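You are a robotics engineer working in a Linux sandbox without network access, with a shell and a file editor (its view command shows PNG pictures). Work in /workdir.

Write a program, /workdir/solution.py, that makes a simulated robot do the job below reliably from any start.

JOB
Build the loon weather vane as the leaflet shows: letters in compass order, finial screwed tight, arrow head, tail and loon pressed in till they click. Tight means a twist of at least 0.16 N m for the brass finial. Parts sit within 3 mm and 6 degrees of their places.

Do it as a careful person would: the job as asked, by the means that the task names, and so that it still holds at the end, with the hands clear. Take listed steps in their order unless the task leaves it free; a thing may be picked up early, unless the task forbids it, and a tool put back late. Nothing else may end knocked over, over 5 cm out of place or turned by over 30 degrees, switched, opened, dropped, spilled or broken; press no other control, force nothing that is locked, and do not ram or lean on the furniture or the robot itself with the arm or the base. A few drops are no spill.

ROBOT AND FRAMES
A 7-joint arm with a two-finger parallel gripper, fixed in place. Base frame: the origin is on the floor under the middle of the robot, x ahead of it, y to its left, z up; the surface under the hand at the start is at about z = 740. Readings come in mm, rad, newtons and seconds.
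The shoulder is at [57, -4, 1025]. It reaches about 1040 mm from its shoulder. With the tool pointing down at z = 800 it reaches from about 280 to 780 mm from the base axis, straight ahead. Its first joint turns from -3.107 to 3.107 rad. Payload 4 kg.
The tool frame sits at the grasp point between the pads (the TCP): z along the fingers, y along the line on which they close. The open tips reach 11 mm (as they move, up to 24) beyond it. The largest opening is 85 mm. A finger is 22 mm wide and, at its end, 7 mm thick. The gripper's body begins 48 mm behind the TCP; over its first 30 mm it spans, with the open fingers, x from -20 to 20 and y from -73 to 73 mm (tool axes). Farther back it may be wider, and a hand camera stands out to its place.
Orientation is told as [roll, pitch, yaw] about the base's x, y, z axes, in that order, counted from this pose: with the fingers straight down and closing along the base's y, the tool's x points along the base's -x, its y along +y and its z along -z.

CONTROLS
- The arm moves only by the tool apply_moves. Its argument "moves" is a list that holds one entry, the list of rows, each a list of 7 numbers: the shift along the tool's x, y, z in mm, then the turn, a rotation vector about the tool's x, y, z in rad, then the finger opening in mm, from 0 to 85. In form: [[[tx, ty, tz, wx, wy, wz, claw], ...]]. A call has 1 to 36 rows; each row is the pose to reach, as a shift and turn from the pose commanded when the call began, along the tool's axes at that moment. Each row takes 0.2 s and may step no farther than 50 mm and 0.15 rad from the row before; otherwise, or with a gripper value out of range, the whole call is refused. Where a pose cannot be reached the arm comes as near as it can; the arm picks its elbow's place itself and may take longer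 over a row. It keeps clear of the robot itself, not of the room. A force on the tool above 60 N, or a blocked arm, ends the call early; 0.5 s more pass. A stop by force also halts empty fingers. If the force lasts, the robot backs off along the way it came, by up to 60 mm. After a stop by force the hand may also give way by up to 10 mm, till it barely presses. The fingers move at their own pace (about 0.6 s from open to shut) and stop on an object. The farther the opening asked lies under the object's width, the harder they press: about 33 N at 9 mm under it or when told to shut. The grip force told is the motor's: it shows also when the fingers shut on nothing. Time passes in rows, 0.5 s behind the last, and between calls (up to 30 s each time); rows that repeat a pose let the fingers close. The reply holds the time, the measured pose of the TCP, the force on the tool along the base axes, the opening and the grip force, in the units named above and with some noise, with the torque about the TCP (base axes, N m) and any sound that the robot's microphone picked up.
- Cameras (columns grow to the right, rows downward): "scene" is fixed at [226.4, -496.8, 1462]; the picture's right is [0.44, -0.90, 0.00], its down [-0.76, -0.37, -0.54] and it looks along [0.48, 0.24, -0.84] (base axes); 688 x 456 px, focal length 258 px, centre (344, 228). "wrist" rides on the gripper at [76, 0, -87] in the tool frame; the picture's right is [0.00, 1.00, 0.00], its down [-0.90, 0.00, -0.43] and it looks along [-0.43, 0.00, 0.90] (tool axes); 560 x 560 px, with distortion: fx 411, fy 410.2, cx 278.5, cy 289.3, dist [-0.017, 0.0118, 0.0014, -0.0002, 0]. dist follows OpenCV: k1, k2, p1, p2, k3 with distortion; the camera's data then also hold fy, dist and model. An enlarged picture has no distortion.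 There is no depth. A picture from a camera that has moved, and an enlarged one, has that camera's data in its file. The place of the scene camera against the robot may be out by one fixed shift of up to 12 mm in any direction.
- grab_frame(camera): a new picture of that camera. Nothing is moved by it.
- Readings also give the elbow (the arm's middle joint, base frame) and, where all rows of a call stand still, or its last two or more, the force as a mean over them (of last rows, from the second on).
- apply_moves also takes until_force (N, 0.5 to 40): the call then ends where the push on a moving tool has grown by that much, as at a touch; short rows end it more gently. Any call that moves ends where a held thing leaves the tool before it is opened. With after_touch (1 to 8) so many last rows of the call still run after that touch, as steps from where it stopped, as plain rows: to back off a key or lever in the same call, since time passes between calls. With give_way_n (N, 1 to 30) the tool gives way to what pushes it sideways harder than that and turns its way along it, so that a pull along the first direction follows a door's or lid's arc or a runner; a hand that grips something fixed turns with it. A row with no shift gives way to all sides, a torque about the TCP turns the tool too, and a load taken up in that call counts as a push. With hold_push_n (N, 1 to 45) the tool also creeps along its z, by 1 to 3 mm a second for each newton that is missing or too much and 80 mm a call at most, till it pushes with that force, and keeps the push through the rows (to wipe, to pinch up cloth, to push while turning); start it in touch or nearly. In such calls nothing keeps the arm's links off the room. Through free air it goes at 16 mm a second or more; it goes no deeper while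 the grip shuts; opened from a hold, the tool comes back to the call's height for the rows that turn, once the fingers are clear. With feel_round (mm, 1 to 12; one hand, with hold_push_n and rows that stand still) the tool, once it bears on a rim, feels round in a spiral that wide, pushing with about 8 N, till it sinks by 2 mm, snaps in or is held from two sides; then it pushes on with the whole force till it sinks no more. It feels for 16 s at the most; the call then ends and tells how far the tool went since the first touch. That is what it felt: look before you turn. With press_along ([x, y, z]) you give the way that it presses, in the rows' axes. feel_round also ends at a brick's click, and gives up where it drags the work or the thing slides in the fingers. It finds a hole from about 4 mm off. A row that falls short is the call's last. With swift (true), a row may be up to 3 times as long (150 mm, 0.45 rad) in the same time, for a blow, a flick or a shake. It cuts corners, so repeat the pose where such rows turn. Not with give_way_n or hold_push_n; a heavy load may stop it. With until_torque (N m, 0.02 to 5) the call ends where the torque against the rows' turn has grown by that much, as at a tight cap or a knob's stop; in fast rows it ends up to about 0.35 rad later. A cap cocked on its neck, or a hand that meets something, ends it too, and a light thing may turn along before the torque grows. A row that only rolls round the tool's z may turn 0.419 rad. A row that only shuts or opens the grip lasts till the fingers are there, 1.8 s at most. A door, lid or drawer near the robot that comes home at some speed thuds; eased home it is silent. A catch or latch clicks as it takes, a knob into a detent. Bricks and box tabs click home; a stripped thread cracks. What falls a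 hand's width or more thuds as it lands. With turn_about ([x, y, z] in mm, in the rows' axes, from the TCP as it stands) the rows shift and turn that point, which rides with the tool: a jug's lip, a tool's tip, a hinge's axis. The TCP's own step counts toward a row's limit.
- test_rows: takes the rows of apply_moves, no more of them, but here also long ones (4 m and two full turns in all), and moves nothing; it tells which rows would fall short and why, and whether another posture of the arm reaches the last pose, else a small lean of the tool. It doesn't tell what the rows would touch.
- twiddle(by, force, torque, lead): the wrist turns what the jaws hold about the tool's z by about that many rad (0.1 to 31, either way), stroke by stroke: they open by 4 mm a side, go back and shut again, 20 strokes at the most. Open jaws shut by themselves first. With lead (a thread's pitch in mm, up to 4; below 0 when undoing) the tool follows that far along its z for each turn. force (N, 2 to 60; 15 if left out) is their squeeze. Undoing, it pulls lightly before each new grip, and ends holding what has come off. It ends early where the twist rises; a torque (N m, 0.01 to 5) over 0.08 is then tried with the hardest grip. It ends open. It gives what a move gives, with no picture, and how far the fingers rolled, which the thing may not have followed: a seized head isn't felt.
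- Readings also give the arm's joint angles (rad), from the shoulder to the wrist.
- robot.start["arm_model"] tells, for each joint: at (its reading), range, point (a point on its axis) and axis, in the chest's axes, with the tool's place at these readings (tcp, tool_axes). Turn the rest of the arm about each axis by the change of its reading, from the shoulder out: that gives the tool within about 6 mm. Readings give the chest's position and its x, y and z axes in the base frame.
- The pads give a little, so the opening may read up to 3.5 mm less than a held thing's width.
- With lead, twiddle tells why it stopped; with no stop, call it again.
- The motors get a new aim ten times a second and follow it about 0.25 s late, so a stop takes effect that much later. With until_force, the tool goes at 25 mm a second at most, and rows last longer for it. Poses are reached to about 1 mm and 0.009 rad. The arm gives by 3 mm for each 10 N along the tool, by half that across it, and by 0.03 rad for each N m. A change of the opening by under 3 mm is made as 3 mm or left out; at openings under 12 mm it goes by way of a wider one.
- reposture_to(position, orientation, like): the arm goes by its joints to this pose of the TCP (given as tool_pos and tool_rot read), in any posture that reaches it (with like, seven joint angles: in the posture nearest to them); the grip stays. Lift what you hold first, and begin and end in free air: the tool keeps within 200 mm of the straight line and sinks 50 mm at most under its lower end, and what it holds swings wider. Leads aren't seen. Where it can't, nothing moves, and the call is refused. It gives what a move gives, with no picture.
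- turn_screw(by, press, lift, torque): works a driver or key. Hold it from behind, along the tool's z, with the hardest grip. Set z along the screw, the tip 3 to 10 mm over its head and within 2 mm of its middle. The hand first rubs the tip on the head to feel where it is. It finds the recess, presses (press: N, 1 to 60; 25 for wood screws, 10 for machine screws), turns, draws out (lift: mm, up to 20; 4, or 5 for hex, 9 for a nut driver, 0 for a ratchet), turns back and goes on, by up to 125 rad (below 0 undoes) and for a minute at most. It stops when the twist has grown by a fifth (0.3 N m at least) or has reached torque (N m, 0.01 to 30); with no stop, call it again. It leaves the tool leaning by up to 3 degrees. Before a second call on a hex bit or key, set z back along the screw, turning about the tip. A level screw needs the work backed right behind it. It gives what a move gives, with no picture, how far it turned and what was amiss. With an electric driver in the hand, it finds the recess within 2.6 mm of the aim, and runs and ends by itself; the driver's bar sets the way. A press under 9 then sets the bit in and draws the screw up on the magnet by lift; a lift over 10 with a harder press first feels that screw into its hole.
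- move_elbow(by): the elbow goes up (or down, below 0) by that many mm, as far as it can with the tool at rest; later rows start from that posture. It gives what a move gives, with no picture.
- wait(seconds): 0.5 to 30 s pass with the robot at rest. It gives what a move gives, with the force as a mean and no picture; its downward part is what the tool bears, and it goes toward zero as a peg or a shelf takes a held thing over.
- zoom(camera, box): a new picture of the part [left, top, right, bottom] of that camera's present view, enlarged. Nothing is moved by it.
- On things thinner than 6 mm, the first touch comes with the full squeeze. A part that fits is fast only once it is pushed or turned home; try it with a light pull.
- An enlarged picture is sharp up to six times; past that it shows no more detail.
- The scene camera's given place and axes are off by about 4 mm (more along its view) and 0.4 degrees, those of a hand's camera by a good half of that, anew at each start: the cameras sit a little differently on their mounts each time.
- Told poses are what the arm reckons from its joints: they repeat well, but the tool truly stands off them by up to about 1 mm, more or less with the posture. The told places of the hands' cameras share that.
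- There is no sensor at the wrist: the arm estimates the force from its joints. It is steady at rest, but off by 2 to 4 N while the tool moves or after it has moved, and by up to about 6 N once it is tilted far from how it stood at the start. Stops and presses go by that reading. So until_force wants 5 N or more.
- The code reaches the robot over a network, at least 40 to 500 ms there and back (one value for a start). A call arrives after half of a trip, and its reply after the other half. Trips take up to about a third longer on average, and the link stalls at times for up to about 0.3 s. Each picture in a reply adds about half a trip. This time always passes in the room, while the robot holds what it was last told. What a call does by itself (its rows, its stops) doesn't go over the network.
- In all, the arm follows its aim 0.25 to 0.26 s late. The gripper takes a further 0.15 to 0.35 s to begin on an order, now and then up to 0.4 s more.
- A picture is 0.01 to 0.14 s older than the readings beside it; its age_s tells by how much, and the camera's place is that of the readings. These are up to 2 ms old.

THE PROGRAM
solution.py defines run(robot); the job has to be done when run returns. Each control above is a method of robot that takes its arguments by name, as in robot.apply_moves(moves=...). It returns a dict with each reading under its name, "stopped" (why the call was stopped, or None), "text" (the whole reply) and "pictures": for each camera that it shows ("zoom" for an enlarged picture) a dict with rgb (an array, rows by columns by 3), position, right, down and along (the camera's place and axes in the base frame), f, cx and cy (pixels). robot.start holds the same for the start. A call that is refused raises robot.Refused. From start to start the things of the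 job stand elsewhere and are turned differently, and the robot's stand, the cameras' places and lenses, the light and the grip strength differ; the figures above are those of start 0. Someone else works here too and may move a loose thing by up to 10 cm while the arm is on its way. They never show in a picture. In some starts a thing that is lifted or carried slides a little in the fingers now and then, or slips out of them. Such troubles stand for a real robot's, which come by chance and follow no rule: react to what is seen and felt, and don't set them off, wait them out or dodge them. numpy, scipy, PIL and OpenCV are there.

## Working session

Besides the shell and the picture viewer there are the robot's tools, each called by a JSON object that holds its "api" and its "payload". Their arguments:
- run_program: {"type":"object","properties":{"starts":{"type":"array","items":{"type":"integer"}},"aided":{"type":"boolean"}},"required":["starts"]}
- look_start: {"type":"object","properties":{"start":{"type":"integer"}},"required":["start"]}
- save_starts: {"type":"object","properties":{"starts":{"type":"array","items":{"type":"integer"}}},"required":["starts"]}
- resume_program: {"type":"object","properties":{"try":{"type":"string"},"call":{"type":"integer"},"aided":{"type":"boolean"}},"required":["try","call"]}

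Start 0 reads:
clock: 0.0
tool_pos: [470.9, 70.8, 1094.6]
tool_rot: [0.0, 0.0, 0.0]
contact_force: [0.0, 0.0, 0.0]
ft_torque: [0.0, 0.0, 0.0]
grip_width: 85.2
grasp_force: 0.0
joint angles: [-0.621, 0.606, -1.449, 1.386, 0.602, 1.653, 2.398]
elbow: [244.0, -144.9, 1374.1]
chest position: [-0.2, 0.1, 1024.8]
chest axes: [[1.0, 0.0, 0.0], [0.0, 1.0, 0.0], [0.0, 0.0, 1.0]]
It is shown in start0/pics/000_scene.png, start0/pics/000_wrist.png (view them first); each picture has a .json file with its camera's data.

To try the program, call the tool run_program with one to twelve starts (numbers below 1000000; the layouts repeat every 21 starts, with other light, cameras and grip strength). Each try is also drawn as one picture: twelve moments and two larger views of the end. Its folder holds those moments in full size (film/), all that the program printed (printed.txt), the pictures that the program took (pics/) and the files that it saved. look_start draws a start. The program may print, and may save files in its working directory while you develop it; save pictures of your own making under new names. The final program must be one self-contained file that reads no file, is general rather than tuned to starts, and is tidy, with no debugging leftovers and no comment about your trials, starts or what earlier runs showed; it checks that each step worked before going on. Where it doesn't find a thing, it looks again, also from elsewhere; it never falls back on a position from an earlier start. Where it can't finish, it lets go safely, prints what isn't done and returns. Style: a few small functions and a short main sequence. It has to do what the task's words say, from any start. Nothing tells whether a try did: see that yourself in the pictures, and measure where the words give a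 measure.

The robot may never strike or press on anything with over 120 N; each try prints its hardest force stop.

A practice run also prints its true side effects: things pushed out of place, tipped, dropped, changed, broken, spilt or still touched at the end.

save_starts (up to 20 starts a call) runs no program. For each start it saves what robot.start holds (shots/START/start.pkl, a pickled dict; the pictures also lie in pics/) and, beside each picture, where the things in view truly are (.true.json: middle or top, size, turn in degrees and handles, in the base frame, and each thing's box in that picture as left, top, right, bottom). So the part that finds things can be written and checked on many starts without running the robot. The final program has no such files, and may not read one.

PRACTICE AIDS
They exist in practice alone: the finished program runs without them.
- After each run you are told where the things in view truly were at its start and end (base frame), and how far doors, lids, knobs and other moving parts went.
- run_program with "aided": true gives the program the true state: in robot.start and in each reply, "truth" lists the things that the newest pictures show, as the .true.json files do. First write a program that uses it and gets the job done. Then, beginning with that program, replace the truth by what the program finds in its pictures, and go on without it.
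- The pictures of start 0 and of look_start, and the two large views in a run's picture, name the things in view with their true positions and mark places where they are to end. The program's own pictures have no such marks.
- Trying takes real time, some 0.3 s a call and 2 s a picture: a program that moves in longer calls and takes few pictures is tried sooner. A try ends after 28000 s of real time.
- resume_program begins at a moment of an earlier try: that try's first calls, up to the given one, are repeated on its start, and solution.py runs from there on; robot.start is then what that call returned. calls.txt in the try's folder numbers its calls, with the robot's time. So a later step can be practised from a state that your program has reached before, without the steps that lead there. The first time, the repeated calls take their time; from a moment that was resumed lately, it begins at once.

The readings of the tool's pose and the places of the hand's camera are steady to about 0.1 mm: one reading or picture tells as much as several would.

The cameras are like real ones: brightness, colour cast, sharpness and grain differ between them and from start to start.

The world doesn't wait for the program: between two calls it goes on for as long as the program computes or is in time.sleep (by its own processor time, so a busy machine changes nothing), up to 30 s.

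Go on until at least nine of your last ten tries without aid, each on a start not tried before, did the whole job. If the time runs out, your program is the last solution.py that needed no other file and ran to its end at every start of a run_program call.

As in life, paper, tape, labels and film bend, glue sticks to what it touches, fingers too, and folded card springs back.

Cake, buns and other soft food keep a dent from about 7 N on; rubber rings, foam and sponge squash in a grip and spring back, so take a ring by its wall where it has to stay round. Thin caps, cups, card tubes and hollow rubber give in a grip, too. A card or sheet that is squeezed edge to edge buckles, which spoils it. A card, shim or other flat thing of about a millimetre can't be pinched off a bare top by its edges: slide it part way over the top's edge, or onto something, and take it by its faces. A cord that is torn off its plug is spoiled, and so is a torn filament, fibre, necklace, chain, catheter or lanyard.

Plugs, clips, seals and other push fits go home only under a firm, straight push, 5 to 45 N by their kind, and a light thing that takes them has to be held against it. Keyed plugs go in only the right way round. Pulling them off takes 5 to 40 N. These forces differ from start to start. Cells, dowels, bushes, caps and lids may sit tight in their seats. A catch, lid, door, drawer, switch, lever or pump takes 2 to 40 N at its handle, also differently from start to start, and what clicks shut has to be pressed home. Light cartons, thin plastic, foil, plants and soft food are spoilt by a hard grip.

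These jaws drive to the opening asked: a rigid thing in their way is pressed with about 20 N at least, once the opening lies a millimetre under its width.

```bash
cd /workdir; ls -laR . | head -50; cat start0/pics/*.json; nproc; python3 -V
```

```text
.:
total 16
drwxr-xr-x  4 agent agent 4096 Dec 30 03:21 .
drwxr-xr-x 22 root  root  4096 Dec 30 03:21 ..
drwxr-xr-x  2 agent agent 4096 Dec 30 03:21 pics
drwxr-xr-x  3 agent agent 4096 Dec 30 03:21 start0

./pics:
total 8
drwxr-xr-x 2 agent agent 4096 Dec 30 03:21 .
drwxr-xr-x 4 agent agent 4096 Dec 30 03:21 ..

./start0:
total 12
drwxr-xr-x 3 agent agent 4096 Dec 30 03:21 .
drwxr-xr-x 4 agent agent 4096 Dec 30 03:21 ..
drwxr-xr-x 2 agent agent 4096 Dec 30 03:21 pics

./start0/pics:
total 988
drwxr-xr-x 2 agent agent   4096 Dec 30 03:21 .
drwxr-xr-x 3 agent agent   4096 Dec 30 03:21 ..
-rw-r--r-- 1 agent agent    197 Jan  1  1970 000_scene.json
-rw-r--r-- 1 agent agent 570896 Jan  1  1970 000_scene.png
-rw-r--r-- 1 agent agent    271 Jan  1  1970 000_wrist.json
-rw-r--r-- 1 agent agent 421874 Jan  1  1970 000_wrist.png
{"position": [226.4, -496.8, 1462.0], "right": [0.4431, -0.8965, 0.0], "down": [-0.7565, -0.3739, -0.5366], "along": [0.4811, 0.2378, -0.8438], "f": 258.1, "cx": 344.0, "cy": 228.0, "age_s": 0.038}{"position": [395.2, 71.4, 1181.4], "right": [-0.0003, 1.0, 0.0006], "down": [0.9019, -0.0001, 0.4319], "along": [0.4319, 0.0006, -0.9019], "f": 411.0, "cx": 278.5, "cy": 289.3, "fy": 410.2, "dist": [-0.017, 0.0118, 0.0014, -0.0002, 0], "model": "radial", "age_s": 0.047}2
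Python 3.13.15
```

View /workdir/start0/pics/000_scene.png

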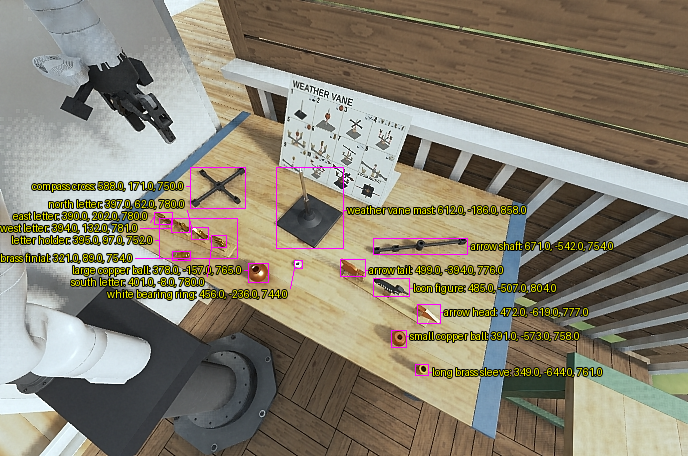

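View /workdir/start0/pics/000_wrist.png

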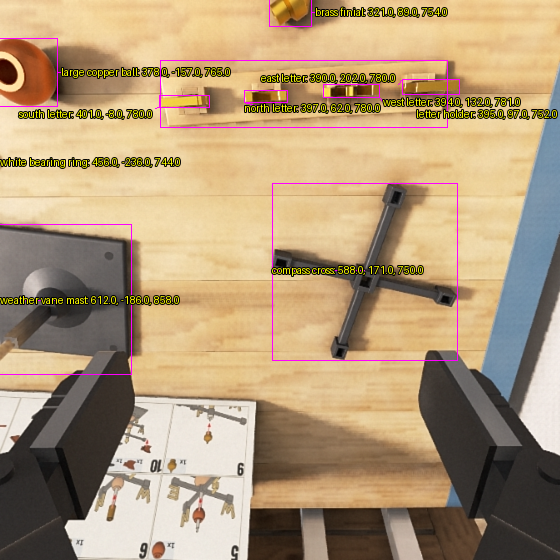

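{"api": "save_starts", "payload": {"starts": [0,1,2,3,4,5,6,7,8,9,10,11,12,13,14,15,16,17,18,19]}}

```text
shots/0: start.pkl, pics/000_scene.true.json, pics/000_wrist.true.json
shots/1: start.pkl, pics/000_scene.true.json, pics/000_wrist.true.json
shots/2: start.pkl, pics/000_scene.true.json, pics/000_wrist.true.json
shots/3: start.pkl, pics/000_scene.true.json, pics/000_wrist.true.json
shots/4: start.pkl, pics/000_scene.true.json, pics/000_wrist.true.json
shots/5: start.pkl, pics/000_scene.true.json, pics/000_wrist.true.json
shots/6: start.pkl, pics/000_scene.true.json, pics/000_wrist.true.json
shots/7: start.pkl, pics/000_scene.true.json, pics/000_wrist.true.json
shots/8: start.pkl, pics/000_scene.true.json, pics/000_wrist.true.json
shots/9: start.pkl, pics/000_scene.true.json, pics/000_wrist.true.json
shots/10: start.pkl, pics/000_scene.true.json, pics/000_wrist.true.json
shots/11: start.pkl, pics/000_scene.true.json, pics/000_wrist.true.json
shots/12: start.pkl, pics/000_scene.true.json, pics/000_wrist.true.json
shots/13: start.pkl, pics/000_scene.true.json, pics/000_wrist.true.json
shots/14: start.pkl, pics/000_scene.true.json, pics/000_wrist.true.json
shots/15: start.pkl, pics/000_scene.true.json, pics/000_wrist.true.json
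shots/16: start.pkl, pics/000_scene.true.json, pics/000_wrist.true.json
shots/17: start.pkl, pics/000_scene.true.json, pics/000_wrist.true.json
shots/18: start.pkl, pics/000_scene.true.json, pics/000_wrist.true.json
shots/19: start.pkl, pics/000_scene.true.json, pics/000_wrist.true.json
```

{"api": "look_start", "payload": {"start": 1}}

```text
clock: 0.0
tool_pos: [271.8, 350.3, 1092.8]
tool_rot: [0.0, 0.0, 0.0]
contact_force: [0.0, 0.0, 0.0]
ft_torque: [0.0, 0.0, 0.0]
grip_width: 85.2
grasp_force: 0.1
joint angles: [0.977, 0.234, -0.061, 1.44, 0.014, 1.468, 2.103]
elbow: [119.1, 76.9, 1434.1]
chest position: [0.0, 0.0, 1024.7]
chest axes: [[1.0, 0.0, 0.0], [0.0, 1.0, 0.0], [0.0, 0.0, 1.0]]
pictures: runs/002_start1/pics/000_scene.png, runs/002_start1/pics/000_wrist.png
```

View /workdir/runs/002_start1/pics/000_scene.png

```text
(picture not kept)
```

```bash
cd /workdir; cat shots/0/pics/000_scene.true.json; echo; python3 -c "
import pickle
d=pickle.load(open('shots/0/start.pkl','rb'))
for k,v in d.items():
    if k!='pictures': print(k,v)
print({k:list(v) for k,v in d['pictures'].items()})
"; pip list 2>/dev/null
```

```text
{"time_s": 0.0, "things": [{"name": "weather vane mast", "centre": [612.0, -186.0, 858.0], "size": [160.0, 160.0, 237.0], "yaw": -98.0, "tilt": 0, "foot_top_z": [740.0, 977.0], "box": [276, 167, 343, 248]}, {"name": "large copper ball", "centre": [378.0, -157.0, 765.0], "size": [53.0, 51.0, 51.0], "yaw": 32.0, "tilt": 0, "foot_top_z": [740.0, 791.0], "box": [248, 263, 268, 282]}, {"name": "compass cross", "centre": [588.0, 171.0, 750.0], "size": [216.0, 216.0, 20.0], "yaw": 76.0, "tilt": 0, "foot_top_z": [740.0, 760.0], "box": [190, 167, 245, 208]}, {"name": "north letter", "centre": [397.0, 62.0, 780.0], "size": [34.0, 9.0, 61.0], "yaw": -87.0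, "tilt": 0, "foot_top_z": [750.0, 811.0], "box": [191, 227, 208, 239]}, {"name": "east letter", "centre": [390.0, 202.0, 780.0], "size": [34.0, 9.0, 61.0], "yaw": -87.0, "tilt": 0, "foot_top_z": [750.0, 811.0], "box": [154, 212, 172, 224]}, {"name": "south letter", "centre": [401.0, -8.0, 780.0], "size": [34.0, 9.0, 61.0], "yaw": -87.0, "tilt": 0, "foot_top_z": [750.0, 811.0], "box": [211, 235, 226, 247]}, {"name": "west letter", "centre": [394.0, 132.0, 781.0], "size": [46.0, 9.0, 62.0], "yaw": -87.0, "tilt": 0, "foot_top_z": [750.0, 812.0], "box": [171, 218, 189, 232]}, {"name": "small copper ball", "centre": [391.0, -573.0, 758.0], "size": [38.0, 36.0, 35.0], "yaw": 127.0, "tilt": 0, "foot_top_z": [740.0, 775.0], "box": [391, 330, 406, 347]}, {"name": "long brass sleeve", "centre": [349.0, -644.0, 761.0], "size": [20.0, 20.0, 41.0], "yaw": -143.0, "tilt": 0, "foot_top_z": [740.0, 781.0], "box": [415, 364, 428, 375]}, {"name": "arrow shaft", "centre": [671.0, -542.0, 754.0], "size": [290.0, 24.0, 28.0], "yaw": 123.0, "tilt": 0, "foot_top_z": [740.0, 768.0], "box": [373, 238, 467, 254]}, {"name": "white bearing ring", "centre": [456.0, -236.0, 744.0], "size": [22.0, 22.0, 9.0], "yaw": -138.0, "tilt": 0, "foot_top_z": [740.0, 749.0], "box": [294, 260, 302, 268]}, {"name": "brass finial", "centre": [321.0, 89.0, 754.0], "size": [28.0, 28.0, 46.0], "yaw": 122.0, "tilt": 91, "foot_top_z": [740.0, 768.0], "box": [172, 251, 190, 260]}, {"name": "arrow head", "centre": [472.0, -619.0, 777.0], "size": [66.0, 10.0, 45.0], "yaw": -97.0, "tilt": 2, "foot_top_z": [753.0, 801.0], "box": [417, 304, 440, 323]}, {"name": "loon figure", "centre": [485.0, -507.0, 804.0], "size": [94.0, 12.0, 65.0], "yaw": -97.0, "tilt": 0, "foot_top_z": [772.0, 837.0], "box": [373, 278, 409, 296]}, {"name":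 "arrow tail", "centre": [499.0, -394.0, 776.0], "size": [76.0, 10.0, 50.0], "yaw": -97.0, "tilt": 0, "foot_top_z": [751.0, 801.0], "box": [340, 259, 365, 276]}, {"name": "letter holder", "centre": [395.0, 97.0, 752.0], "size": [270.0, 44.0, 25.0], "yaw": -87.0, "tilt": 0, "foot_top_z": [740.0, 765.0], "box": [159, 218, 237, 258]}]}
stopped None
text clock: 0.0
tool_pos: [470.9, 70.8, 1094.6]
tool_rot: [0.0, 0.0, 0.0]
contact_force: [0.0, 0.0, 0.0]
ft_torque: [0.0, 0.0, 0.0]
grip_width: 85.2
grasp_force: 0.0
joint angles: [-0.621, 0.606, -1.449, 1.386, 0.602, 1.653, 2.398]
elbow: [244.0, -144.9, 1374.1]
chest position: [-0.2, 0.1, 1024.8]
chest axes: [[1.0, 0.0, 0.0], [0.0, 1.0, 0.0], [0.0, 0.0, 1.0]]
clock 0.0
tool_pos [470.9, 70.8, 1094.6]
tool_rot [0.0, 0.0, 0.0]
contact_force [0.0, 0.0, 0.0]
ft_torque [0.0, 0.0, 0.0]
grip_width 85.2
grasp_force 0.0
joint angles [-0.621, 0.606, -1.449, 1.386, 0.602, 1.653, 2.398]
elbow [244.0, -144.9, 1374.1]
chest position [-0.2, 0.1, 1024.8]
chest axes [[1.0, 0.0, 0.0], [0.0, 1.0, 0.0], [0.0, 0.0, 1.0]]
arm_model {'at': [-0.62151, 0.60545, -1.44845, 1.38562, 0.60284, 1.65318, 2.39826], 'range': [[-3.05433, 3.05433], [-2.19911, 2.19911], [-3.05433, 3.05433], [0.03491, 2.53073], [-3.05433, 3.05433], [-2.04204, 2.04204], [-3.05433, 3.05433]], 'point': [[60.0, 0.0, -128.4], [56.9, -4.4, 0.0], [150.5, -79.3, 173.0], [244.1, -145.3, 349.6], [393.2, -1.1, 370.5], [470.7, 70.5, 379.3], [470.7, 70.7, 211.8]], 'axis': [[0.0, 0.0, 1.0], [0.5823, 0.813, 0.0], [-0.4627, 0.3314, -0.8222], [-0.5924, 0.5745, 0.5649], [-0.7335, -0.6746, -0.0831], [-0.6769, 0.736, -0.0001], [-0.0006, -0.0005, 1.0]], 'slides': [False, False, False, False, False, False, False], 'tcp': [470.8, 70.8, 69.8], 'tool_axes': [[-1.0, -0.0003, -0.0006], [-0.0003, 1.0, 0.0005],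 [0.0006, 0.0005, -1.0]]}
{'scene': ['position', 'right', 'down', 'along', 'f', 'cx', 'cy', 'age_s', 'rgb'], 'wrist': ['position', 'right', 'down', 'along', 'f', 'cx', 'cy', 'fy', 'dist', 'model', 'age_s', 'rgb']}
```

```bash
cd /workdir; mkdir -p dev v; python3 -c "
import pickle,json,numpy as np
from PIL import Image
ims=[];ws=[]
for s in range(20):
    d=pickle.load(open(f'shots/{s}/start.pkl','rb'))
    ims.append(d['pictures']['scene']['rgb']); ws.append(d['pictures']['wrist']['rgb'])
    t=json.load(open(f'shots/{s}/pics/000_scene.true.json'))['things']
    print(s,d['tool_pos'],d['joint angles'],np.round(d['pictures']['scene']['position']),d['pictures']['scene']['f'],d['pictures']['scene']['rgb'].shape, d['pictures']['wrist']['f'], d['arm_model']['point'][0])
    print('   ', '; '.join(f\"{x['name'][:14]} {[int(c) for c in x['centre']]} {int(x['yaw'])}\" for x in t))
for k in range(0,20,6):
    sub=ims[k:k+6]
    while len(sub)<6: sub.append(np.zeros_like(ims[0]))
    Image.fromarray(np.vstack([np.hstack(sub[i:i+2]) for i in (0,2,4)])).save(f'v/sc{k}.png')
Image.fromarray(np.vstack([np.hstack(ws[i:i+5]) for i in range(0,20,5)])).resize((2000,1600)).save('v/ws.png')
"
```

```text
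0 [470.9, 70.8, 1094.6] [-0.621, 0.606, -1.449, 1.386, 0.602, 1.653, 2.398] [ 226. -497. 1462.] 258.1 (456, 688, 3) 411.0 [60.0, 0.0, -128.4]
    weather vane m [612, -186, 858] -98; large copper b [378, -157, 765] 32; compass cross [588, 171, 750] 76; north letter [397, 62, 780] -87; east letter [390, 202, 780] -87; south letter [401, -8, 780] -87; west letter [394, 132, 781] -87; small copper b [391, -573, 758] 127; long brass sle [349, -644, 761] -143; arrow shaft [671, -542, 754] 123; white bearing  [456, -236, 744] -138; brass finial [321, 89, 754] 122; arrow head [472, -619, 777] -97; loon figure [485, -507, 804] -97; arrow tail [499, -394, 776] -97; letter holder [395, 97, 752] -87
1 [271.8, 350.3, 1092.8] [0.977, 0.234, -0.061, 1.44, 0.014, 1.468, 2.103] [  57. -641. 1467.] 341.3 (456, 688, 3) 411.0 [60.0, 0.0, -128.4]
    weather vane m [600, 229, 858] -78; large copper b [752, 313, 765] 86; compass cross [680, 522, 750] -23; north letter [456, 409, 780] -93; east letter [463, 549, 780] -93; south letter [452, 339, 780] -93; west letter [459, 479, 781] -93; small copper b [446, 131, 758] 43; long brass sle [490, 76, 761] -117; arrow shaft [739, -110, 754] -59; white bearing  [453, -81, 744] 87; brass finial [494, 625, 754] -69; arrow head [600, -174, 777] -87; loon figure [593, -62, 804] -87; arrow tail [586, 52, 776] -87; letter holder [457, 444, 752] -93
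2 [171.0, 427.0, 1043.7] [1.33, 0.325, 0.021, 1.471, -0.007, 1.346, 1.834] [ 226.  499. 1462.] 285.4 (456, 688, 3) 411.0 [60.0, 0.0, -128.4]
    weather vane m [492, 305, 858] 98; large copper b [326, 175, 765] 170; compass cross [604, 656, 750] 32; north letter [335, 475, 780] -90; east letter [335, 615, 780] -90; south letter [335, 405, 780] -90; west letter [335, 545, 781] -90; small copper b [279, 19, 758] 119; long brass sle [335, -12, 761] -80; arrow shaft [590, 5, 754] 68; white bearing  [358, 107, 744] -171; brass finial [271, 411, 754] 60; arrow head [468, -66, 777] -82; loon figure [452, 45, 804] -82; arrow tail [436, 158, 776] -82; letter holder [335, 510, 752] -90
3 [468.8, 23.0, 1091.3] [-0.761, 0.597, -1.461, 1.417, 0.593, 1.637, 2.508] [ 220.  642. 1462.] 230.6 (456, 688, 3) 411.0 [60.0, 0.0, -128.4]
    weather vane m [583, 379, 858] -142; large copper b [391, 202, 765] -66; compass cross [594, 688, 750] 13; north letter [354, 480, 780] -83; east letter [338, 619, 780] -83; south letter [363, 410, 780] -83; west letter [346, 549, 781] -83; small copper b [590, 219, 758] 0; long brass sle [420, 56, 761] 71; arrow shaft [620, -38, 754] 76; white bearing  [381, -63, 744] -128; brass finial [325, 727, 754] -21; arrow head [474, -40, 777] -99; loon figure [491, 70, 804] -99; arrow tail [509, 183, 776] -99; ornament holde [492, 76, 763] -99
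4 [437.8, -100.1, 1135.4] [0.164, 0.188, 0.545, 1.382, -0.098, 1.595, -2.772] [  54. -490. 1466.] 336.1 (456, 688, 3) 411.0 [60.0, 0.0, -128.4]
    weather vane m [543, 340, 858] 175; large copper b [373, 319, 765] -155; compass cross [550, 567, 750] -176; north letter [334, 539, 780] -92; east letter [339, 679, 780] -92; south letter [331, 469, 780] -92; west letter [336, 609, 781] -92; small copper b [312, 35, 758] 28; long brass sle [665, 324, 761] 7; arrow shaft [692, 36, 754] 38; white bearing  [575, 201, 744] 162; brass finial [405, 851, 754] 33; arrow head [478, -92, 777] -87; loon figure [473, 19, 804] -87; arrow tail [467, 133, 776] -87; ornament holde [472, 25, 763] -87
5 [448.6, 102.8, 1064.3] [-0.52, 0.436, -1.168, 1.518, 0.401, 1.45, 2.482] [ 399. -494. 1461.] 260.3 (456, 688, 3) 411.0 [60.0, 0.0, -128.4]
    weather vane m [642, -297, 858] 49; large copper b [238, -382, 765] -23; compass cross [824, -65, 750] -93; north letter [643, 29, 780] -135; east letter [742, 128, 780] -135; south letter [594, -21, 780] -135; west letter [693, 78, 781] -135; small copper b [559, -103, 758] -175; long brass sle [512, -562, 761] 6; arrow shaft [456, -519, 754] 49; white bearing  [255, -558, 744] 40; brass finial [725, 212, 754] 117; arrow head [322, -504, 777] -120; loon figure [378, -407, 804] -120; arrow tail [435, -308, 776] -120; letter holder [668, 53, 752] -135
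6 [285.5, -386.4, 1074.3] [-0.862, 0.326, 0.262, 1.377, -0.08, 1.447, -2.019] [ 227.  490. 1307.] 342.7 (456, 688, 3) 411.0 [60.0, 0.0, -128.4]
    weather vane m [657, -330, 858] -132; large copper b [532, -254, 765] 62; compass cross [888, -147, 750] 65; north letter [631, -111, 780] -125; east letter [712, 3, 780] -125; south letter [591, -168, 780] -125; west letter [671, -54, 781] -125; small copper b [680, -536, 758] -130; long brass sle [527, -401, 761] 22; arrow shaft [257, -599, 754] -136; white bearing  [304, -440, 744] -15; brass finial [868, 94, 754] -85; arrow head [340, -604, 777] -157; loon figure [443, -560, 804] -157; arrow tail [548, -515, 776] -157; ornament holde [448, -557, 763] -157
7 [30.7, 438.3, 1086.9] [1.642, 0.305, 0.012, 1.36, -0.003, 1.477, 1.51] [ 219.  646. 1461.] 273.1 (456, 688, 3) 411.0 [60.0, 0.0, -128.4]
    weather vane m [448, 528, 858] -12; large copper b [651, 456, 765] -155; compass cross [249, 820, 750] -161; north letter [219, 492, 780] -46; east letter [122, 593, 780] -46; south letter [268, 442, 780] -46; west letter [170, 543, 781] -46; small copper b [479, 268, 758] -175; long brass sle [460, 330, 761] -119; arrow shaft [804, 309, 754] -105; white bearing  [695, 48, 744] 58; brass finial [25, 711, 754] -82; arrow head [715, 154, 777] -42; loon figure [631, 228, 804] -42; arrow tail [546, 304, 776] -42; letter holder [195, 518, 752] -46
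8 [459.2, -28.0, 1080.0] [0.885, 0.586, 1.642, 1.536, -0.588, 1.639, -2.414] [ 223. -639. 1307.] 319.7 (456, 688, 3) 411.0 [60.0, 0.0, -128.4]
    weather vane m [684, 129, 858] -90; large copper b [526, 171, 765] -68; compass cross [729, 394, 750] -44; north letter [535, 375, 780] -90; east letter [535, 515, 780] -90; south letter [535, 305, 780] -90; west letter [535, 445, 781] -90; small copper b [914, -179, 758] 114; long brass sle [550, 52, 761] -89; arrow shaft [774, -147, 754] 95; white bearing  [549, 94, 744] -174; brass finial [470, 515, 754] -9; arrow head [538, -246, 777] -107; loon figure [570, -139, 804] -107; arrow tail [604, -30, 776] -107; ornament holde [572, -133, 763] -107
9 [459.7, -9.2, 1069.0] [0.932, 0.574, 1.607, 1.567, -0.576, 1.595, -2.473] [ 227. -646. 1303.] 242.4 (456, 688, 3) 411.0 [60.0, 0.0, -128.4]
    weather vane m [643, -234, 858] 39; large copper b [528, -381, 765] 123; compass cross [894, -84, 750] 140; north letter [608, -7, 780] -135; east letter [707, 92, 780] -135; south letter [559, -56, 780] -135; west letter [658, 43, 781] -135; small copper b [497, -187, 758] -136; long brass sle [451, -506, 761] -31; arrow shaft [329, -522, 754] 36; white bearing  [424, -169, 744] 20; brass finial [619, 86, 754] -107; arrow head [279, -438, 777] -138; loon figure [361, -363, 804] -138; arrow tail [446, -286, 776] -138; letter holder [633, 18, 752] -135
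10 [447.7, 3.6, 1039.6] [-0.887, 0.644, -1.532, 1.621, 0.646, 1.508, 2.459] [ 222. -493. 1462.] 299.1 (456, 688, 3) 411.0 [60.0, 0.0, -128.4]
    weather vane m [668, -127, 858] 63; large copper b [515, 10, 765] 102; compass cross [868, 32, 750] 141; north letter [714, 170, 780] -135; east letter [813, 269, 780] -135; south letter [665, 120, 780] -135; west letter [764, 220, 781] -135; small copper b [447, -198, 758] -3; long brass sle [460, -91, 761] 9; arrow shaft [499, -461, 754] 41; white bearing  [321, -245, 744] 28; brass finial [703, 250, 754] 161; arrow head [352, -384, 777] -135; loon figure [431, -305, 804] -135; arrow tail [512, -224, 776] -135; ornament holde [435, -300, 763] -135
11 [195.1, 416.5, 1059.5] [1.241, 0.311, -0.019, 1.44, 0.007, 1.391, 1.881] [ 224.  645. 1462.] 303.3 (456, 688, 3) 411.0 [60.0, 0.0, -128.4]
    weather vane m [559, 277, 858] -93; large copper b [422, 154, 765] -52; compass cross [559, 516, 750] 177; north letter [344, 512, 780] -94; east letter [355, 651, 780] -94; south letter [339, 442, 780] -94; west letter [350, 581, 781] -94; small copper b [448, 38, 758] -91; long brass sle [631, -52, 761] -116; arrow shaft [764, -95, 754] 59; white bearing  [600, -5, 744] 93; brass finial [627, 748, 754] -49; arrow head [507, -127, 777] -93; loon figure [512, -15, 804] -93; arrow tail [517, 99, 776] -93; letter holder [347, 546, 752] -94
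12 [131.6, -352.7, 1106.9] [-1.361, 0.11, 0.014, 1.546, -0.002, 1.485, -1.765] [ 221.  489. 1466.] 330.9 (456, 688, 3) 411.0 [60.0, 0.0, -128.4]
    weather vane m [427, -421, 858] -46; large copper b [365, -265, 765] -49; compass cross [694, -245, 750] -107; north letter [487, -171, 780] -130; east letter [577, -64, 780] -130; south letter [442, -225, 780] -130; west letter [532, -117, 781] -130; small copper b [287, -369, 758] -94; long brass sle [533, -532, 761] -97; arrow shaft [304, -735, 754] -131; white bearing  [206, -480, 744] 118; brass finial [841, -89, 754] 62; arrow head [131, -700, 777] -146; loon figure [223, -637, 804] -146; arrow tail [318, -573, 776] -146
13 [406.9, 139.4, 1071.1] [-0.194, 0.218, -0.712, 1.588, 0.145, 1.391, 2.606] [  61. -499. 1305.] 230.6 (456, 688, 3) 411.0 [60.0, 0.0, -128.4]
    weather vane m [679, -135, 858] -86; large copper b [555, -310, 765] -71; compass cross [646, 118, 750] -35; north letter [447, 66, 780] -91; east letter [449, 206, 780] -91; south letter [447, -4, 780] -91; west letter [448, 136, 781] -91; small copper b [448, -244, 758] 59; long brass sle [741, -314, 761] 132; arrow shaft [500, -515, 754] -104; brass finial [653, 396, 754] -37; arrow head [628, -512, 777] -93; loon figure [633, -400, 804] -93; arrow tail [638, -286, 776] -93; letter holder [448, 101, 752] -91
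14 [411.4, 171.0, 1062.9] [-0.11, 0.274, -0.733, 1.56, 0.185, 1.381, 2.498] [ 226.  643. 1303.] 307.2 (456, 688, 3) 411.0 [60.0, 0.0, -128.4]
    weather vane m [665, 298, 858] 92; large copper b [450, 24, 765] 31; compass cross [712, 671, 750] -115; north letter [508, 503, 780] -93; east letter [517, 643, 780] -93; south letter [504, 433, 780] -93; west letter [513, 573, 781] -93; small copper b [630, -172, 758] 164; long brass sle [650, -79, 761] 7; arrow shaft [755, -44, 754] -95; white bearing  [586, 145, 744] 47; brass finial [477, 362, 754] 176; arrow head [531, -176, 777] -95; loon figure [541, -64, 804] -95; arrow tail [550, 50, 776] -95; ornament holde [541, -58, 763] -95
15 [247.6, 414.6, 1049.3] [1.147, 0.354, 0.005, 1.41, -0.002, 1.375, 2.0] [ 402.  498. 1460.] 290.7 (456, 688, 3) 411.0 [60.0, 0.0, -128.4]
    weather vane m [632, 298, 858] 99; large copper b [400, 191, 765] -172; compass cross [601, 591, 750] 169; north letter [422, 526, 780] -89; east letter [420, 666, 780] -89; south letter [423, 456, 780] -89; west letter [421, 596, 781] -89; small copper b [480, 323, 758] 132; long brass sle [408, 248, 761] 7; arrow shaft [679, 9, 754] 165; white bearing  [544, -125, 744] -134; brass finial [419, 802, 754] 5; arrow head [473, -45, 777] -93; loon figure [480, 67, 804] -93; arrow tail [486, 181, 776] -93; letter holder [421, 561, 752] -89
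16 [401.0, -225.4, 1112.1] [-0.218, 0.234, 0.49, 1.4, -0.108, 1.534, -2.44] [ 227.  494. 1464.] 301.9 (456, 688, 3) 411.0 [60.0, 0.0, -128.4]
    weather vane m [611, -356, 858] -43; large copper b [447, -490, 765] -23; compass cross [765, -170, 750] -135; north letter [559, -55, 780] -122; east letter [634, 63, 780] -122; south letter [522, -115, 780] -122; west letter [596, 4, 781] -122; small copper b [343, -342, 758] -31; long brass sle [276, -646, 761] -142; arrow shaft [415, -637, 754] 45; white bearing  [434, -190, 744] 1; brass finial [900, -75, 754] -26; arrow head [246, -561, 777] -135; loon figure [325, -481, 804] -135; arrow tail [406, -401, 776] -135; ornament holde [329, -477, 763] -135
17 [285.3, 244.6, 1115.2] [0.822, 0.045, -0.002, 1.59, 0.0, 1.506, 2.318] [ 400.  497. 1460.] 257.5 (456, 688, 3) 411.0 [60.0, 0.0, -128.4]
    weather vane m [562, 415, 858] 139; large copper b [248, 427, 765] 76; compass cross [369, 575, 750] -130; north letter [108, 584, 780] -49; east letter [16, 689, 780] -49; south letter [154, 531, 780] -49; west letter [62, 636, 781] -49; small copper b [314, 270, 758] 118; long brass sle [657, 125, 761] 106; arrow shaft [782, 246, 754] 153; white bearing  [376, 293, 744] 130; brass finial [16, 506, 754] 22; arrow head [580, 220, 777] -40; loon figure [494, 292, 804] -40; arrow tail [407, 365, 776] -40; ornament holde [490, 296, 763] -40
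18 [483.2, 247.6, 1055.4] [0.288, 0.473, -0.405, 1.251, 0.182, 1.452, 2.468] [  56.  498. 1462.] 328.0 (456, 688, 3) 411.0 [60.0, 0.0, -128.4]
    weather vane m [397, 439, 858] 51; large copper b [539, 193, 765] 175; compass cross [325, 714, 750] 125; north letter [188, 557, 780] -44; east letter [88, 655, 780] -44; south letter [238, 508, 780] -44; west letter [138, 606, 781] -44; small copper b [516, 607, 758] 92; long brass sle [730, 137, 761] 33; arrow shaft [733, 434, 754] -60; white bearing  [532, 287, 744] -92; brass finial [110, 551, 754] 152; arrow head [702, 242, 777] -61; loon figure [648, 340, 804] -61; arrow tail [593, 440, 776] -61; ornament holde [645, 346, 763] -61
19 [343.0, -306.0, 1095.4] [-0.82, 0.25, 0.009, 1.408, 0.0, 1.484, -2.316] [  60.  492. 1470.] 326.7 (456, 688, 3) 411.0 [60.0, 0.0, -128.4]
    weather vane m [615, -344, 858] 28; large copper b [352, -388, 765] -156; compass cross [770, -172, 750] -43; north letter [646, -58, 780] -133; east letter [742, 44, 780] -133; south letter [598, -109, 780] -133; west letter [694, -7, 781] -133; small copper b [540, -157, 758] 121; long brass sle [273, -499, 761] -180; arrow shaft [540, -704, 754] -164; white bearing  [221, -509, 744] -50; brass finial [893, 7, 754] 39; arrow head [244, -620, 777] -140; loon figure [329, -548, 804] -140; arrow tail [417, -475, 776] -140; ornament holde [334, -544, 763] -140
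```

View /workdir/v/sc0.png

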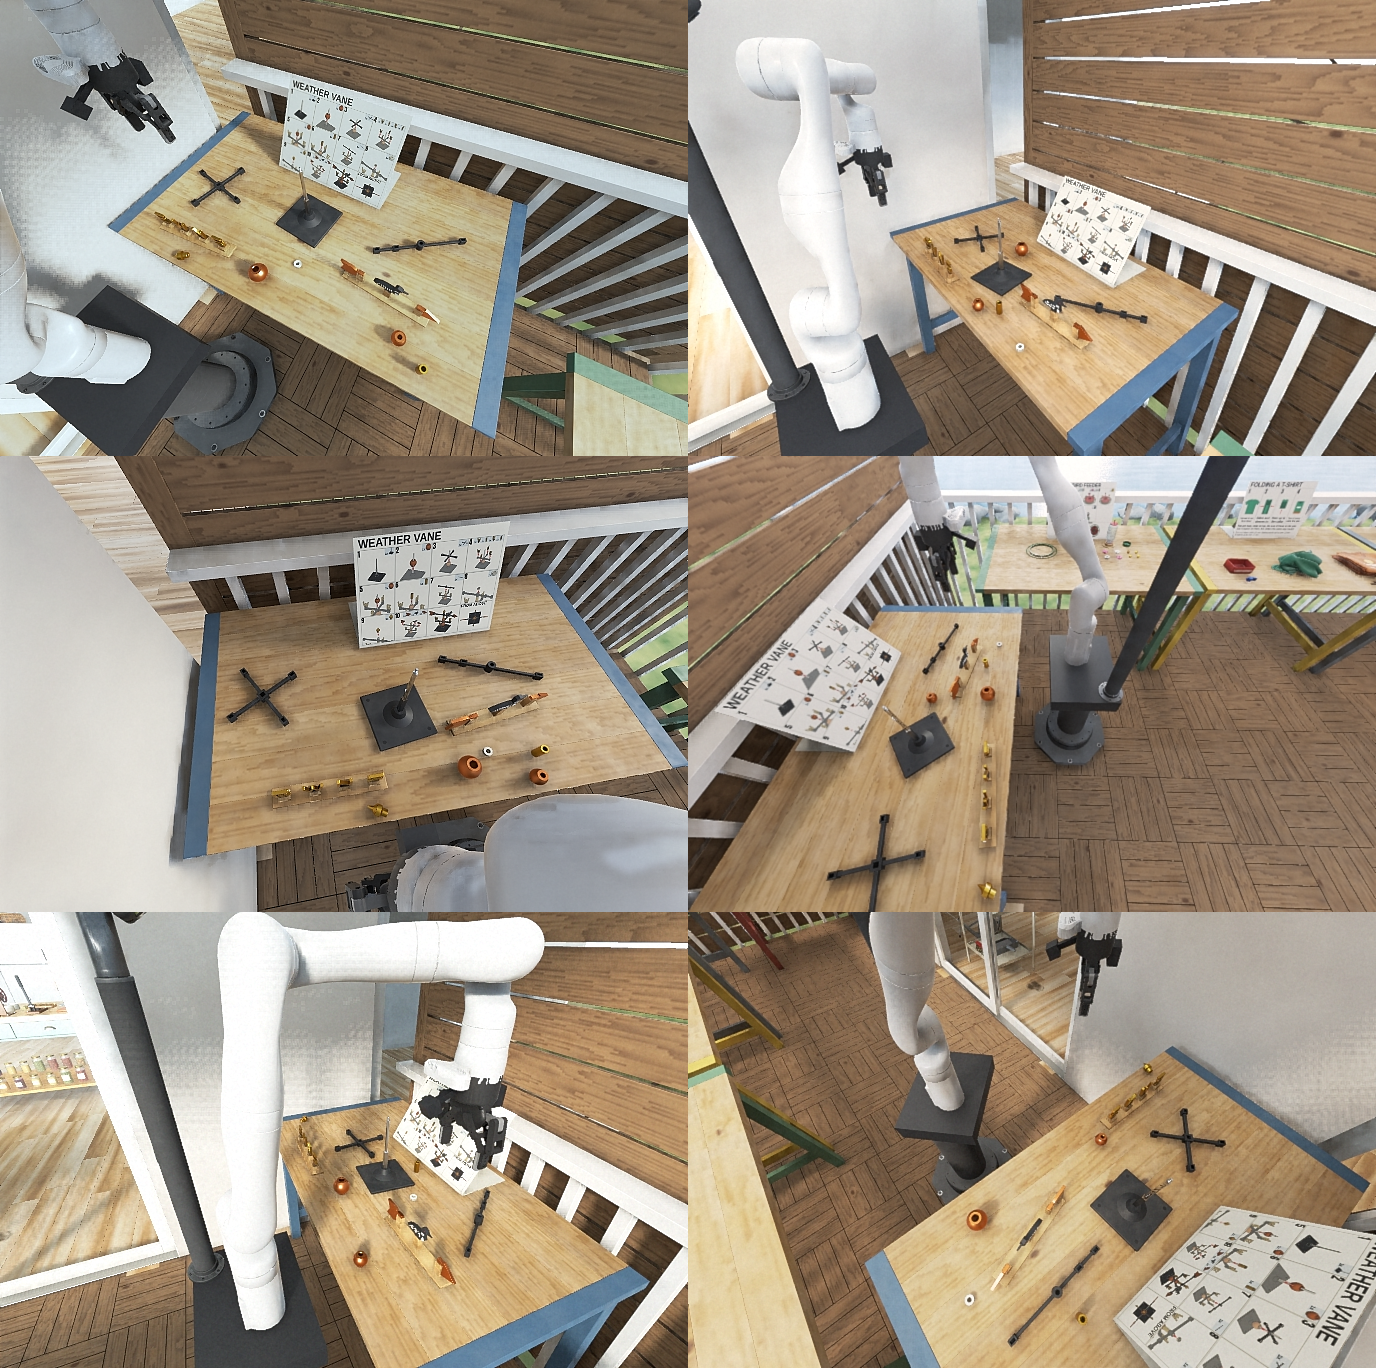

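View /workdir/v/ws.png

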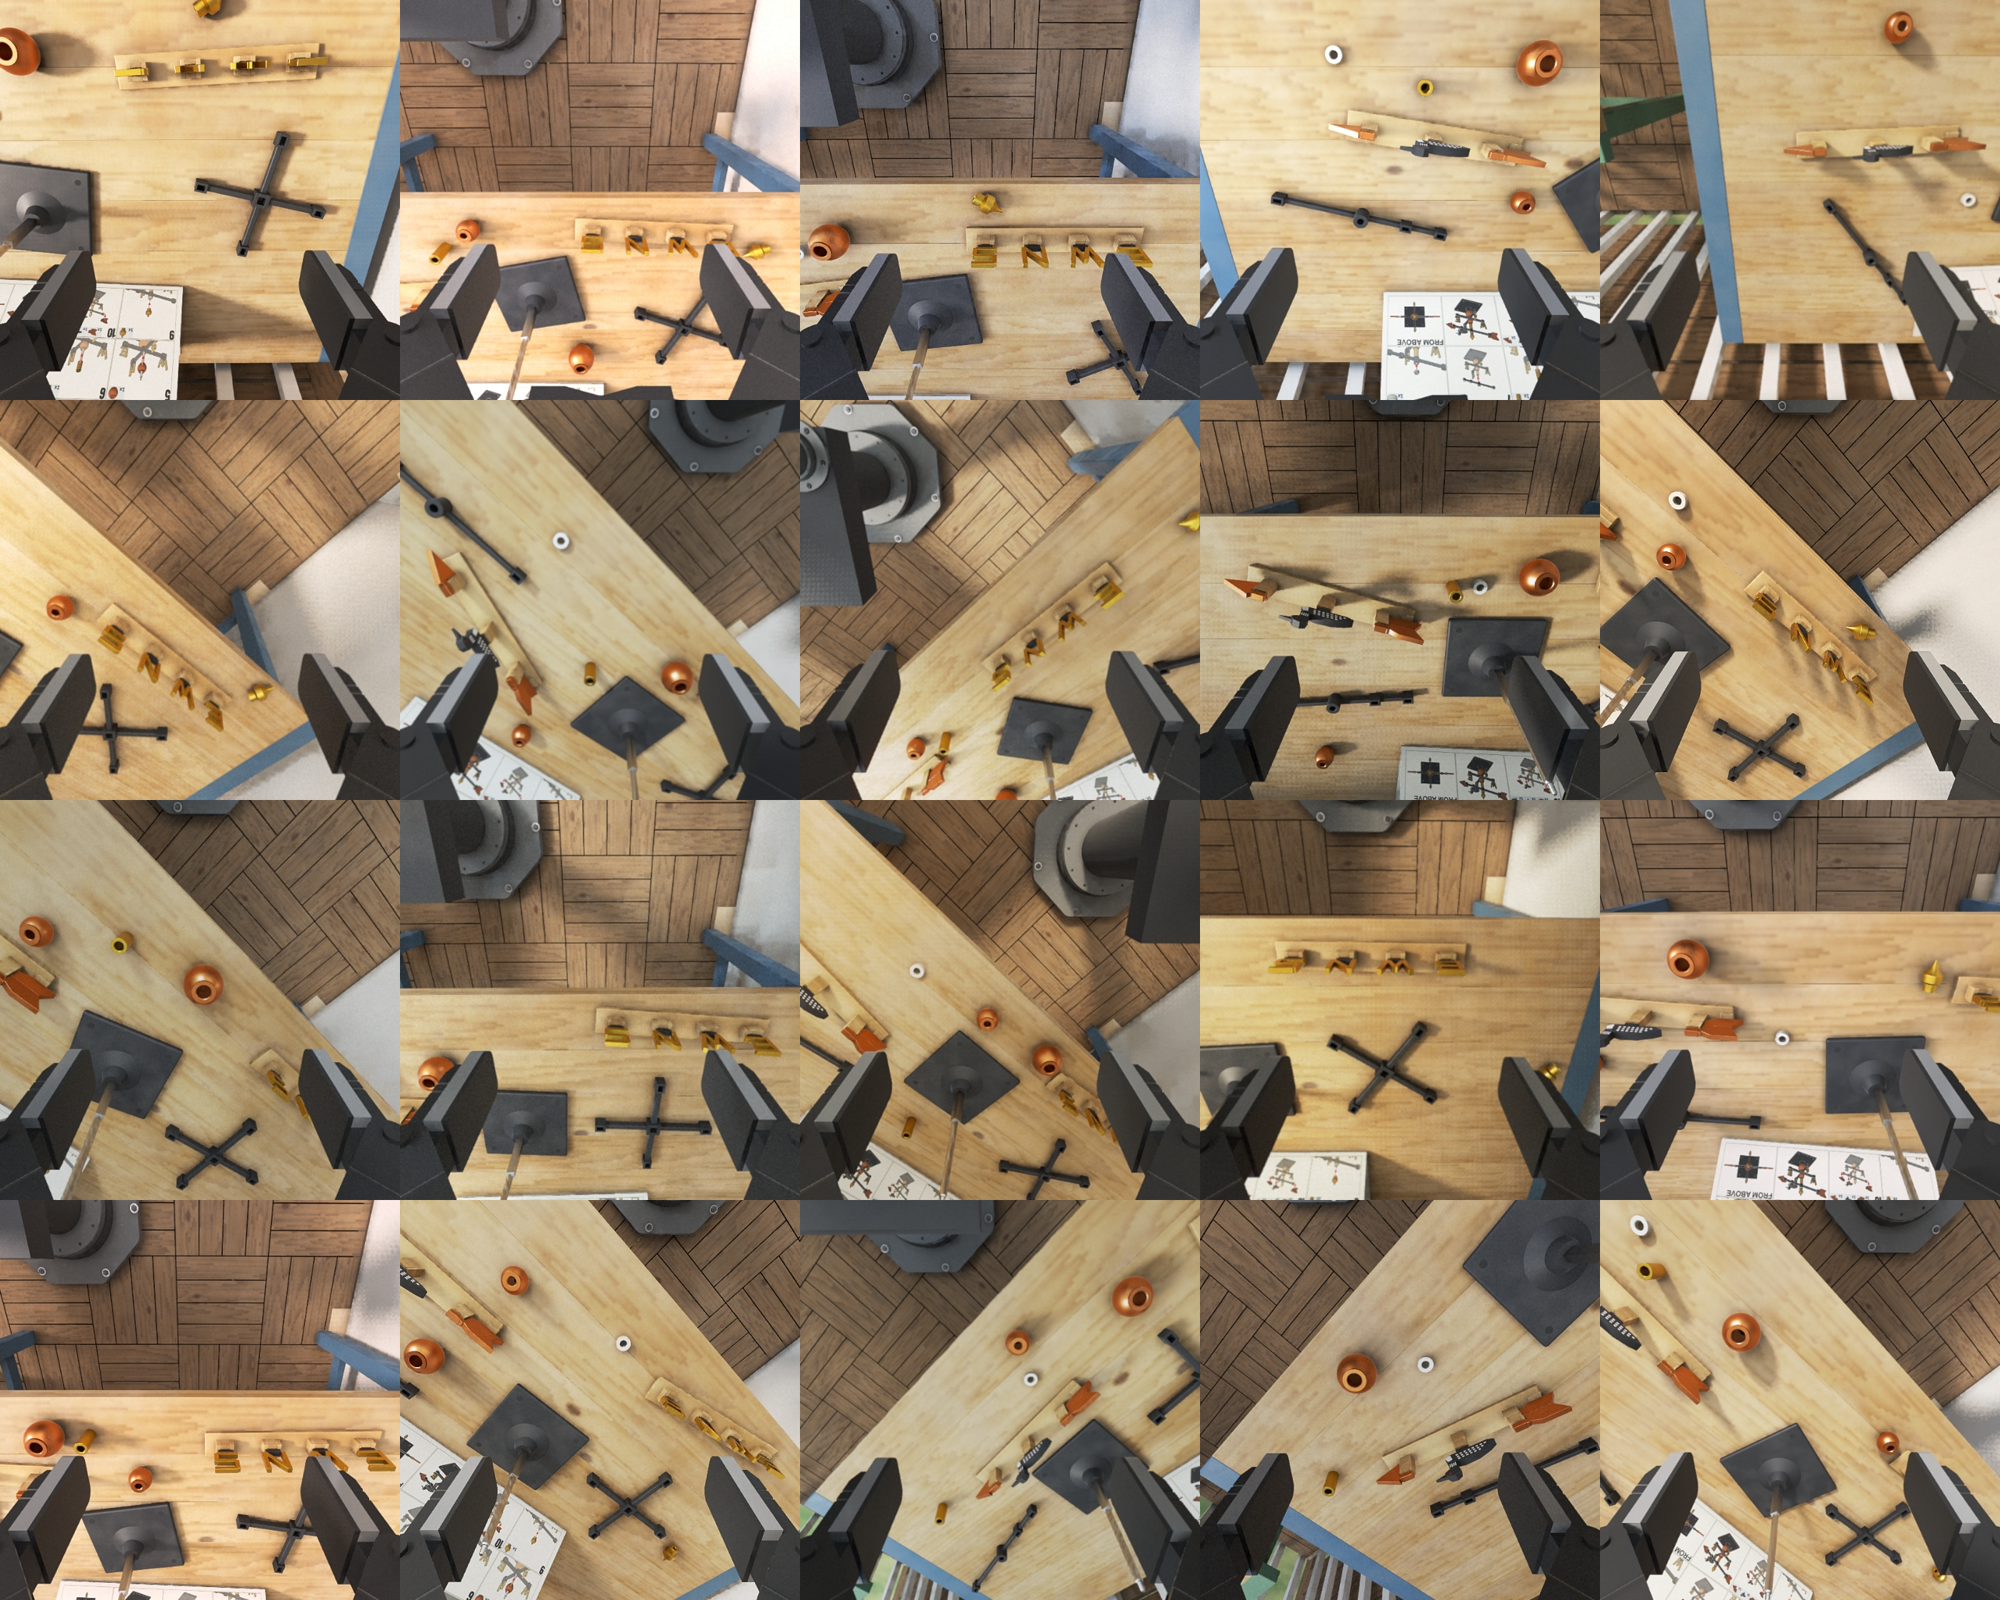

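```bash
cd /workdir; cat > solution.py <<'EOF'
from PIL import Image
def run(robot):
    print([m for m in dir(robot) if not m.startswith('_')])
    for i,b in enumerate([[345,60,515,195],[350,85,435,140],[425,75,515,135],[350,125,435,195],[420,120,505,190]]):
        r=robot.zoom(camera='scene',box=b)
        print(r['text'])
        p=r['pictures']['zoom']
        print({k:v for k,v in p.items() if k!='rgb'},p['rgb'].shape)
        Image.fromarray(p['rgb']).save(f'z{i}.png')
    print(robot.start.get('truth'))
EOF
```

```text
(no output)
```

{"api": "run_program", "payload": {"starts": [2], "aided": true}}

```text
start 2: the program ran to its end; ended at 2 s after 5 calls; force stops 0; side effects: none; picture: runs/003_start2/film.png
truly, at the start (base frame, mm): weather vane mast middle [492.0, 305.0, 858.0], turned 98.0 degrees; large copper ball middle [326.0, 175.0, 765.0], turned 170.0 degrees; compass cross middle [604.0, 656.0, 750.0], turned 32.0 degrees; north letter middle [335.0, 475.0, 780.0], turned -90.0 degrees; east letter middle [335.0, 615.0, 780.0], turned -90.0 degrees; south letter middle [335.0, 405.0, 780.0], turned -90.0 degrees; west letter middle [335.0, 545.0, 781.0], turned -90.0 degrees; small copper ball middle [279.0, 19.0, 758.0], turned 119.0 degrees; long brass sleeve middle [335.0, -12.0, 761.0], turned -80.0 degrees; arrow shaft middle [590.0, 5.0, 754.0], turned 68.0 degrees; white bearing ring middle [358.0, 107.0, 744.0], turned -171.0 degrees; brass finial middle [271.0, 411.0, 754.0], turned 60.0 degrees; arrow head middle [468.0, -66.0, 777.0], turned -82.0 degrees; loon figure middle [452.0, 45.0, 804.0], turned -82.0 degrees; arrow tail middle [436.0, 158.0, 776.0], turned -82.0 degrees; letter holder middle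 [335.0, 510.0, 752.0], turned -90.0 degrees
truly, at the end (base frame, mm): weather vane mast middle [492.0, 305.0, 858.0], turned 98.0 degrees; large copper ball middle [326.0, 175.0, 765.0], turned 170.0 degrees; compass cross middle [604.0, 656.0, 750.0], turned 32.0 degrees; north letter middle [335.0, 475.0, 780.0], turned -90.0 degrees; east letter middle [335.0, 615.0, 780.0], turned -90.0 degrees; south letter middle [335.0, 405.0, 780.0], turned -90.0 degrees; west letter middle [335.0, 545.0, 781.0], turned -90.0 degrees; small copper ball middle [279.0, 19.0, 758.0], turned 119.0 degrees; long brass sleeve middle [335.0, -12.0, 761.0], turned -80.0 degrees; arrow shaft middle [590.0, 5.0, 754.0], turned 68.0 degrees; white bearing ring middle [358.0, 107.0, 744.0], turned -171.0 degrees; brass finial middle [271.0, 411.0, 754.0], turned 60.0 degrees; arrow head middle [468.0, -66.0, 777.0], turned -82.0 degrees; loon figure middle [452.0, 45.0, 804.0], turned -82.0 degrees; arrow tail middle [436.0, 158.0, 776.0], turned -82.0 degrees; letter holder middle [335.0, 510.0, 752.0], turned -90.0 degrees
1.6]), 'right': array([-0.1643, -0.9864,  0.    ]), 'down': array([-0.8685,  0.1446, -0.4741]), 'along': array([ 0.4677, -0.0779, -0.8805]), 'f': 1859.5, 'cx': -427.9, 'cy': 703.5, 'age_s': 0.112} (456, 688, 3)
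[{'name': 'weather vane mast', 'centre': [492.0, 305.0, 858.0], 'size': [160.0, 160.0, 237.0], 'yaw': 98.0, 'tilt': 0, 'foot_top_z': [740.0, 977.0]}, {'name': 'large copper ball', 'centre': [326.0, 175.0, 765.0], 'size': [53.0, 51.0, 51.0], 'yaw': 170.0, 'tilt': 0, 'foot_top_z': [740.0, 791.0]}, {'name': 'compass cross', 'centre': [604.0, 656.0, 750.0], 'size': [216.0, 216.0, 20.0], 'yaw': 32.0, 'tilt': 0, 'foot_top_z': [740.0, 760.0]}, {'name': 'north letter', 'centre': [335.0, 475.0, 780.0], 'size': [34.0, 9.0, 61.0], 'yaw': -90.0, 'tilt': 0, 'foot_top_z': [750.0, 811.0]}, {'name': 'east letter', 'centre': [335.0, 615.0, 780.0], 'size': [34.0, 9.0, 61.0], 'yaw': -90.0, 'tilt': 0, 'foot_top_z': [750.0, 811.0]}, {'name': 'south letter', 'centre': [335.0, 405.0, 780.0], 'size': [34.0, 9.0, 61.0], 'yaw': -90.0, 'tilt': 0, 'foot_top_z': [750.0, 811.0]}, {'name': 'west letter', 'centre': [335.0, 545.0, 781.0], 'size': [46.0, 9.0, 62.0], 'yaw': -90.0, 'tilt': 0, 'foot_top_z': [750.0, 812.0]}, {'name': 'small copper ball', 'centre': [279.0, 19.0, 758.0], 'size': [38.0, 36.0, 35.0], 'yaw': 119.0, 'tilt': 0, 'foot_top_z': [740.0, 775.0]}, {'name': 'long brass sleeve', 'centre': [335.0, -12.0, 761.0], 'size': [20.0, 20.0, 41.0], 'yaw': -80.0, 'tilt': 0, 'foot_top_z': [740.0, 781.0]}, {'name': 'arrow shaft', 'centre': [590.0, 5.0, 754.0], 'size': [290.0, 24.0, 28.0], 'yaw': 68.0, 'tilt': 0, 'foot_top_z': [740.0, 768.0]}, {'name': 'white bearing ring', 'centre': [358.0, 107.0, 744.0], 'size': [22.0, 22.0, 9.0], 'yaw': -171.0, 'tilt': 0, 'foot_top_z': [740.0, 749.0]}, {'name': 'brass finial', 'centre': [271.0, 411.0, 754.0], 'size': [28.0, 28.0, 46.0], 'yaw': 60.0, 'tilt': 91, 'foot_top_z': [740.0, 768.0]}, {'name': 'arrow head', 'centre': [468.0, -66.0, 777.0], 'size': [66.0, 10.0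, 45.0], 'yaw': -82.0, 'tilt': 2, 'foot_top_z': [753.0, 801.0]}, {'name': 'loon figure', 'centre': [452.0, 45.0, 804.0], 'size': [94.0, 12.0, 65.0], 'yaw': -82.0, 'tilt': 0, 'foot_top_z': [772.0, 837.0]}, {'name': 'arrow tail', 'centre': [436.0, 158.0, 776.0], 'size': [76.0, 10.0, 50.0], 'yaw': -82.0, 'tilt': 0, 'foot_top_z': [751.0, 801.0]}, {'name': 'letter holder', 'centre': [335.0, 510.0, 752.0], 'size': [270.0, 44.0, 25.0], 'yaw': -90.0, 'tilt': 0, 'foot_top_z': [740.0, 765.0]}]
```

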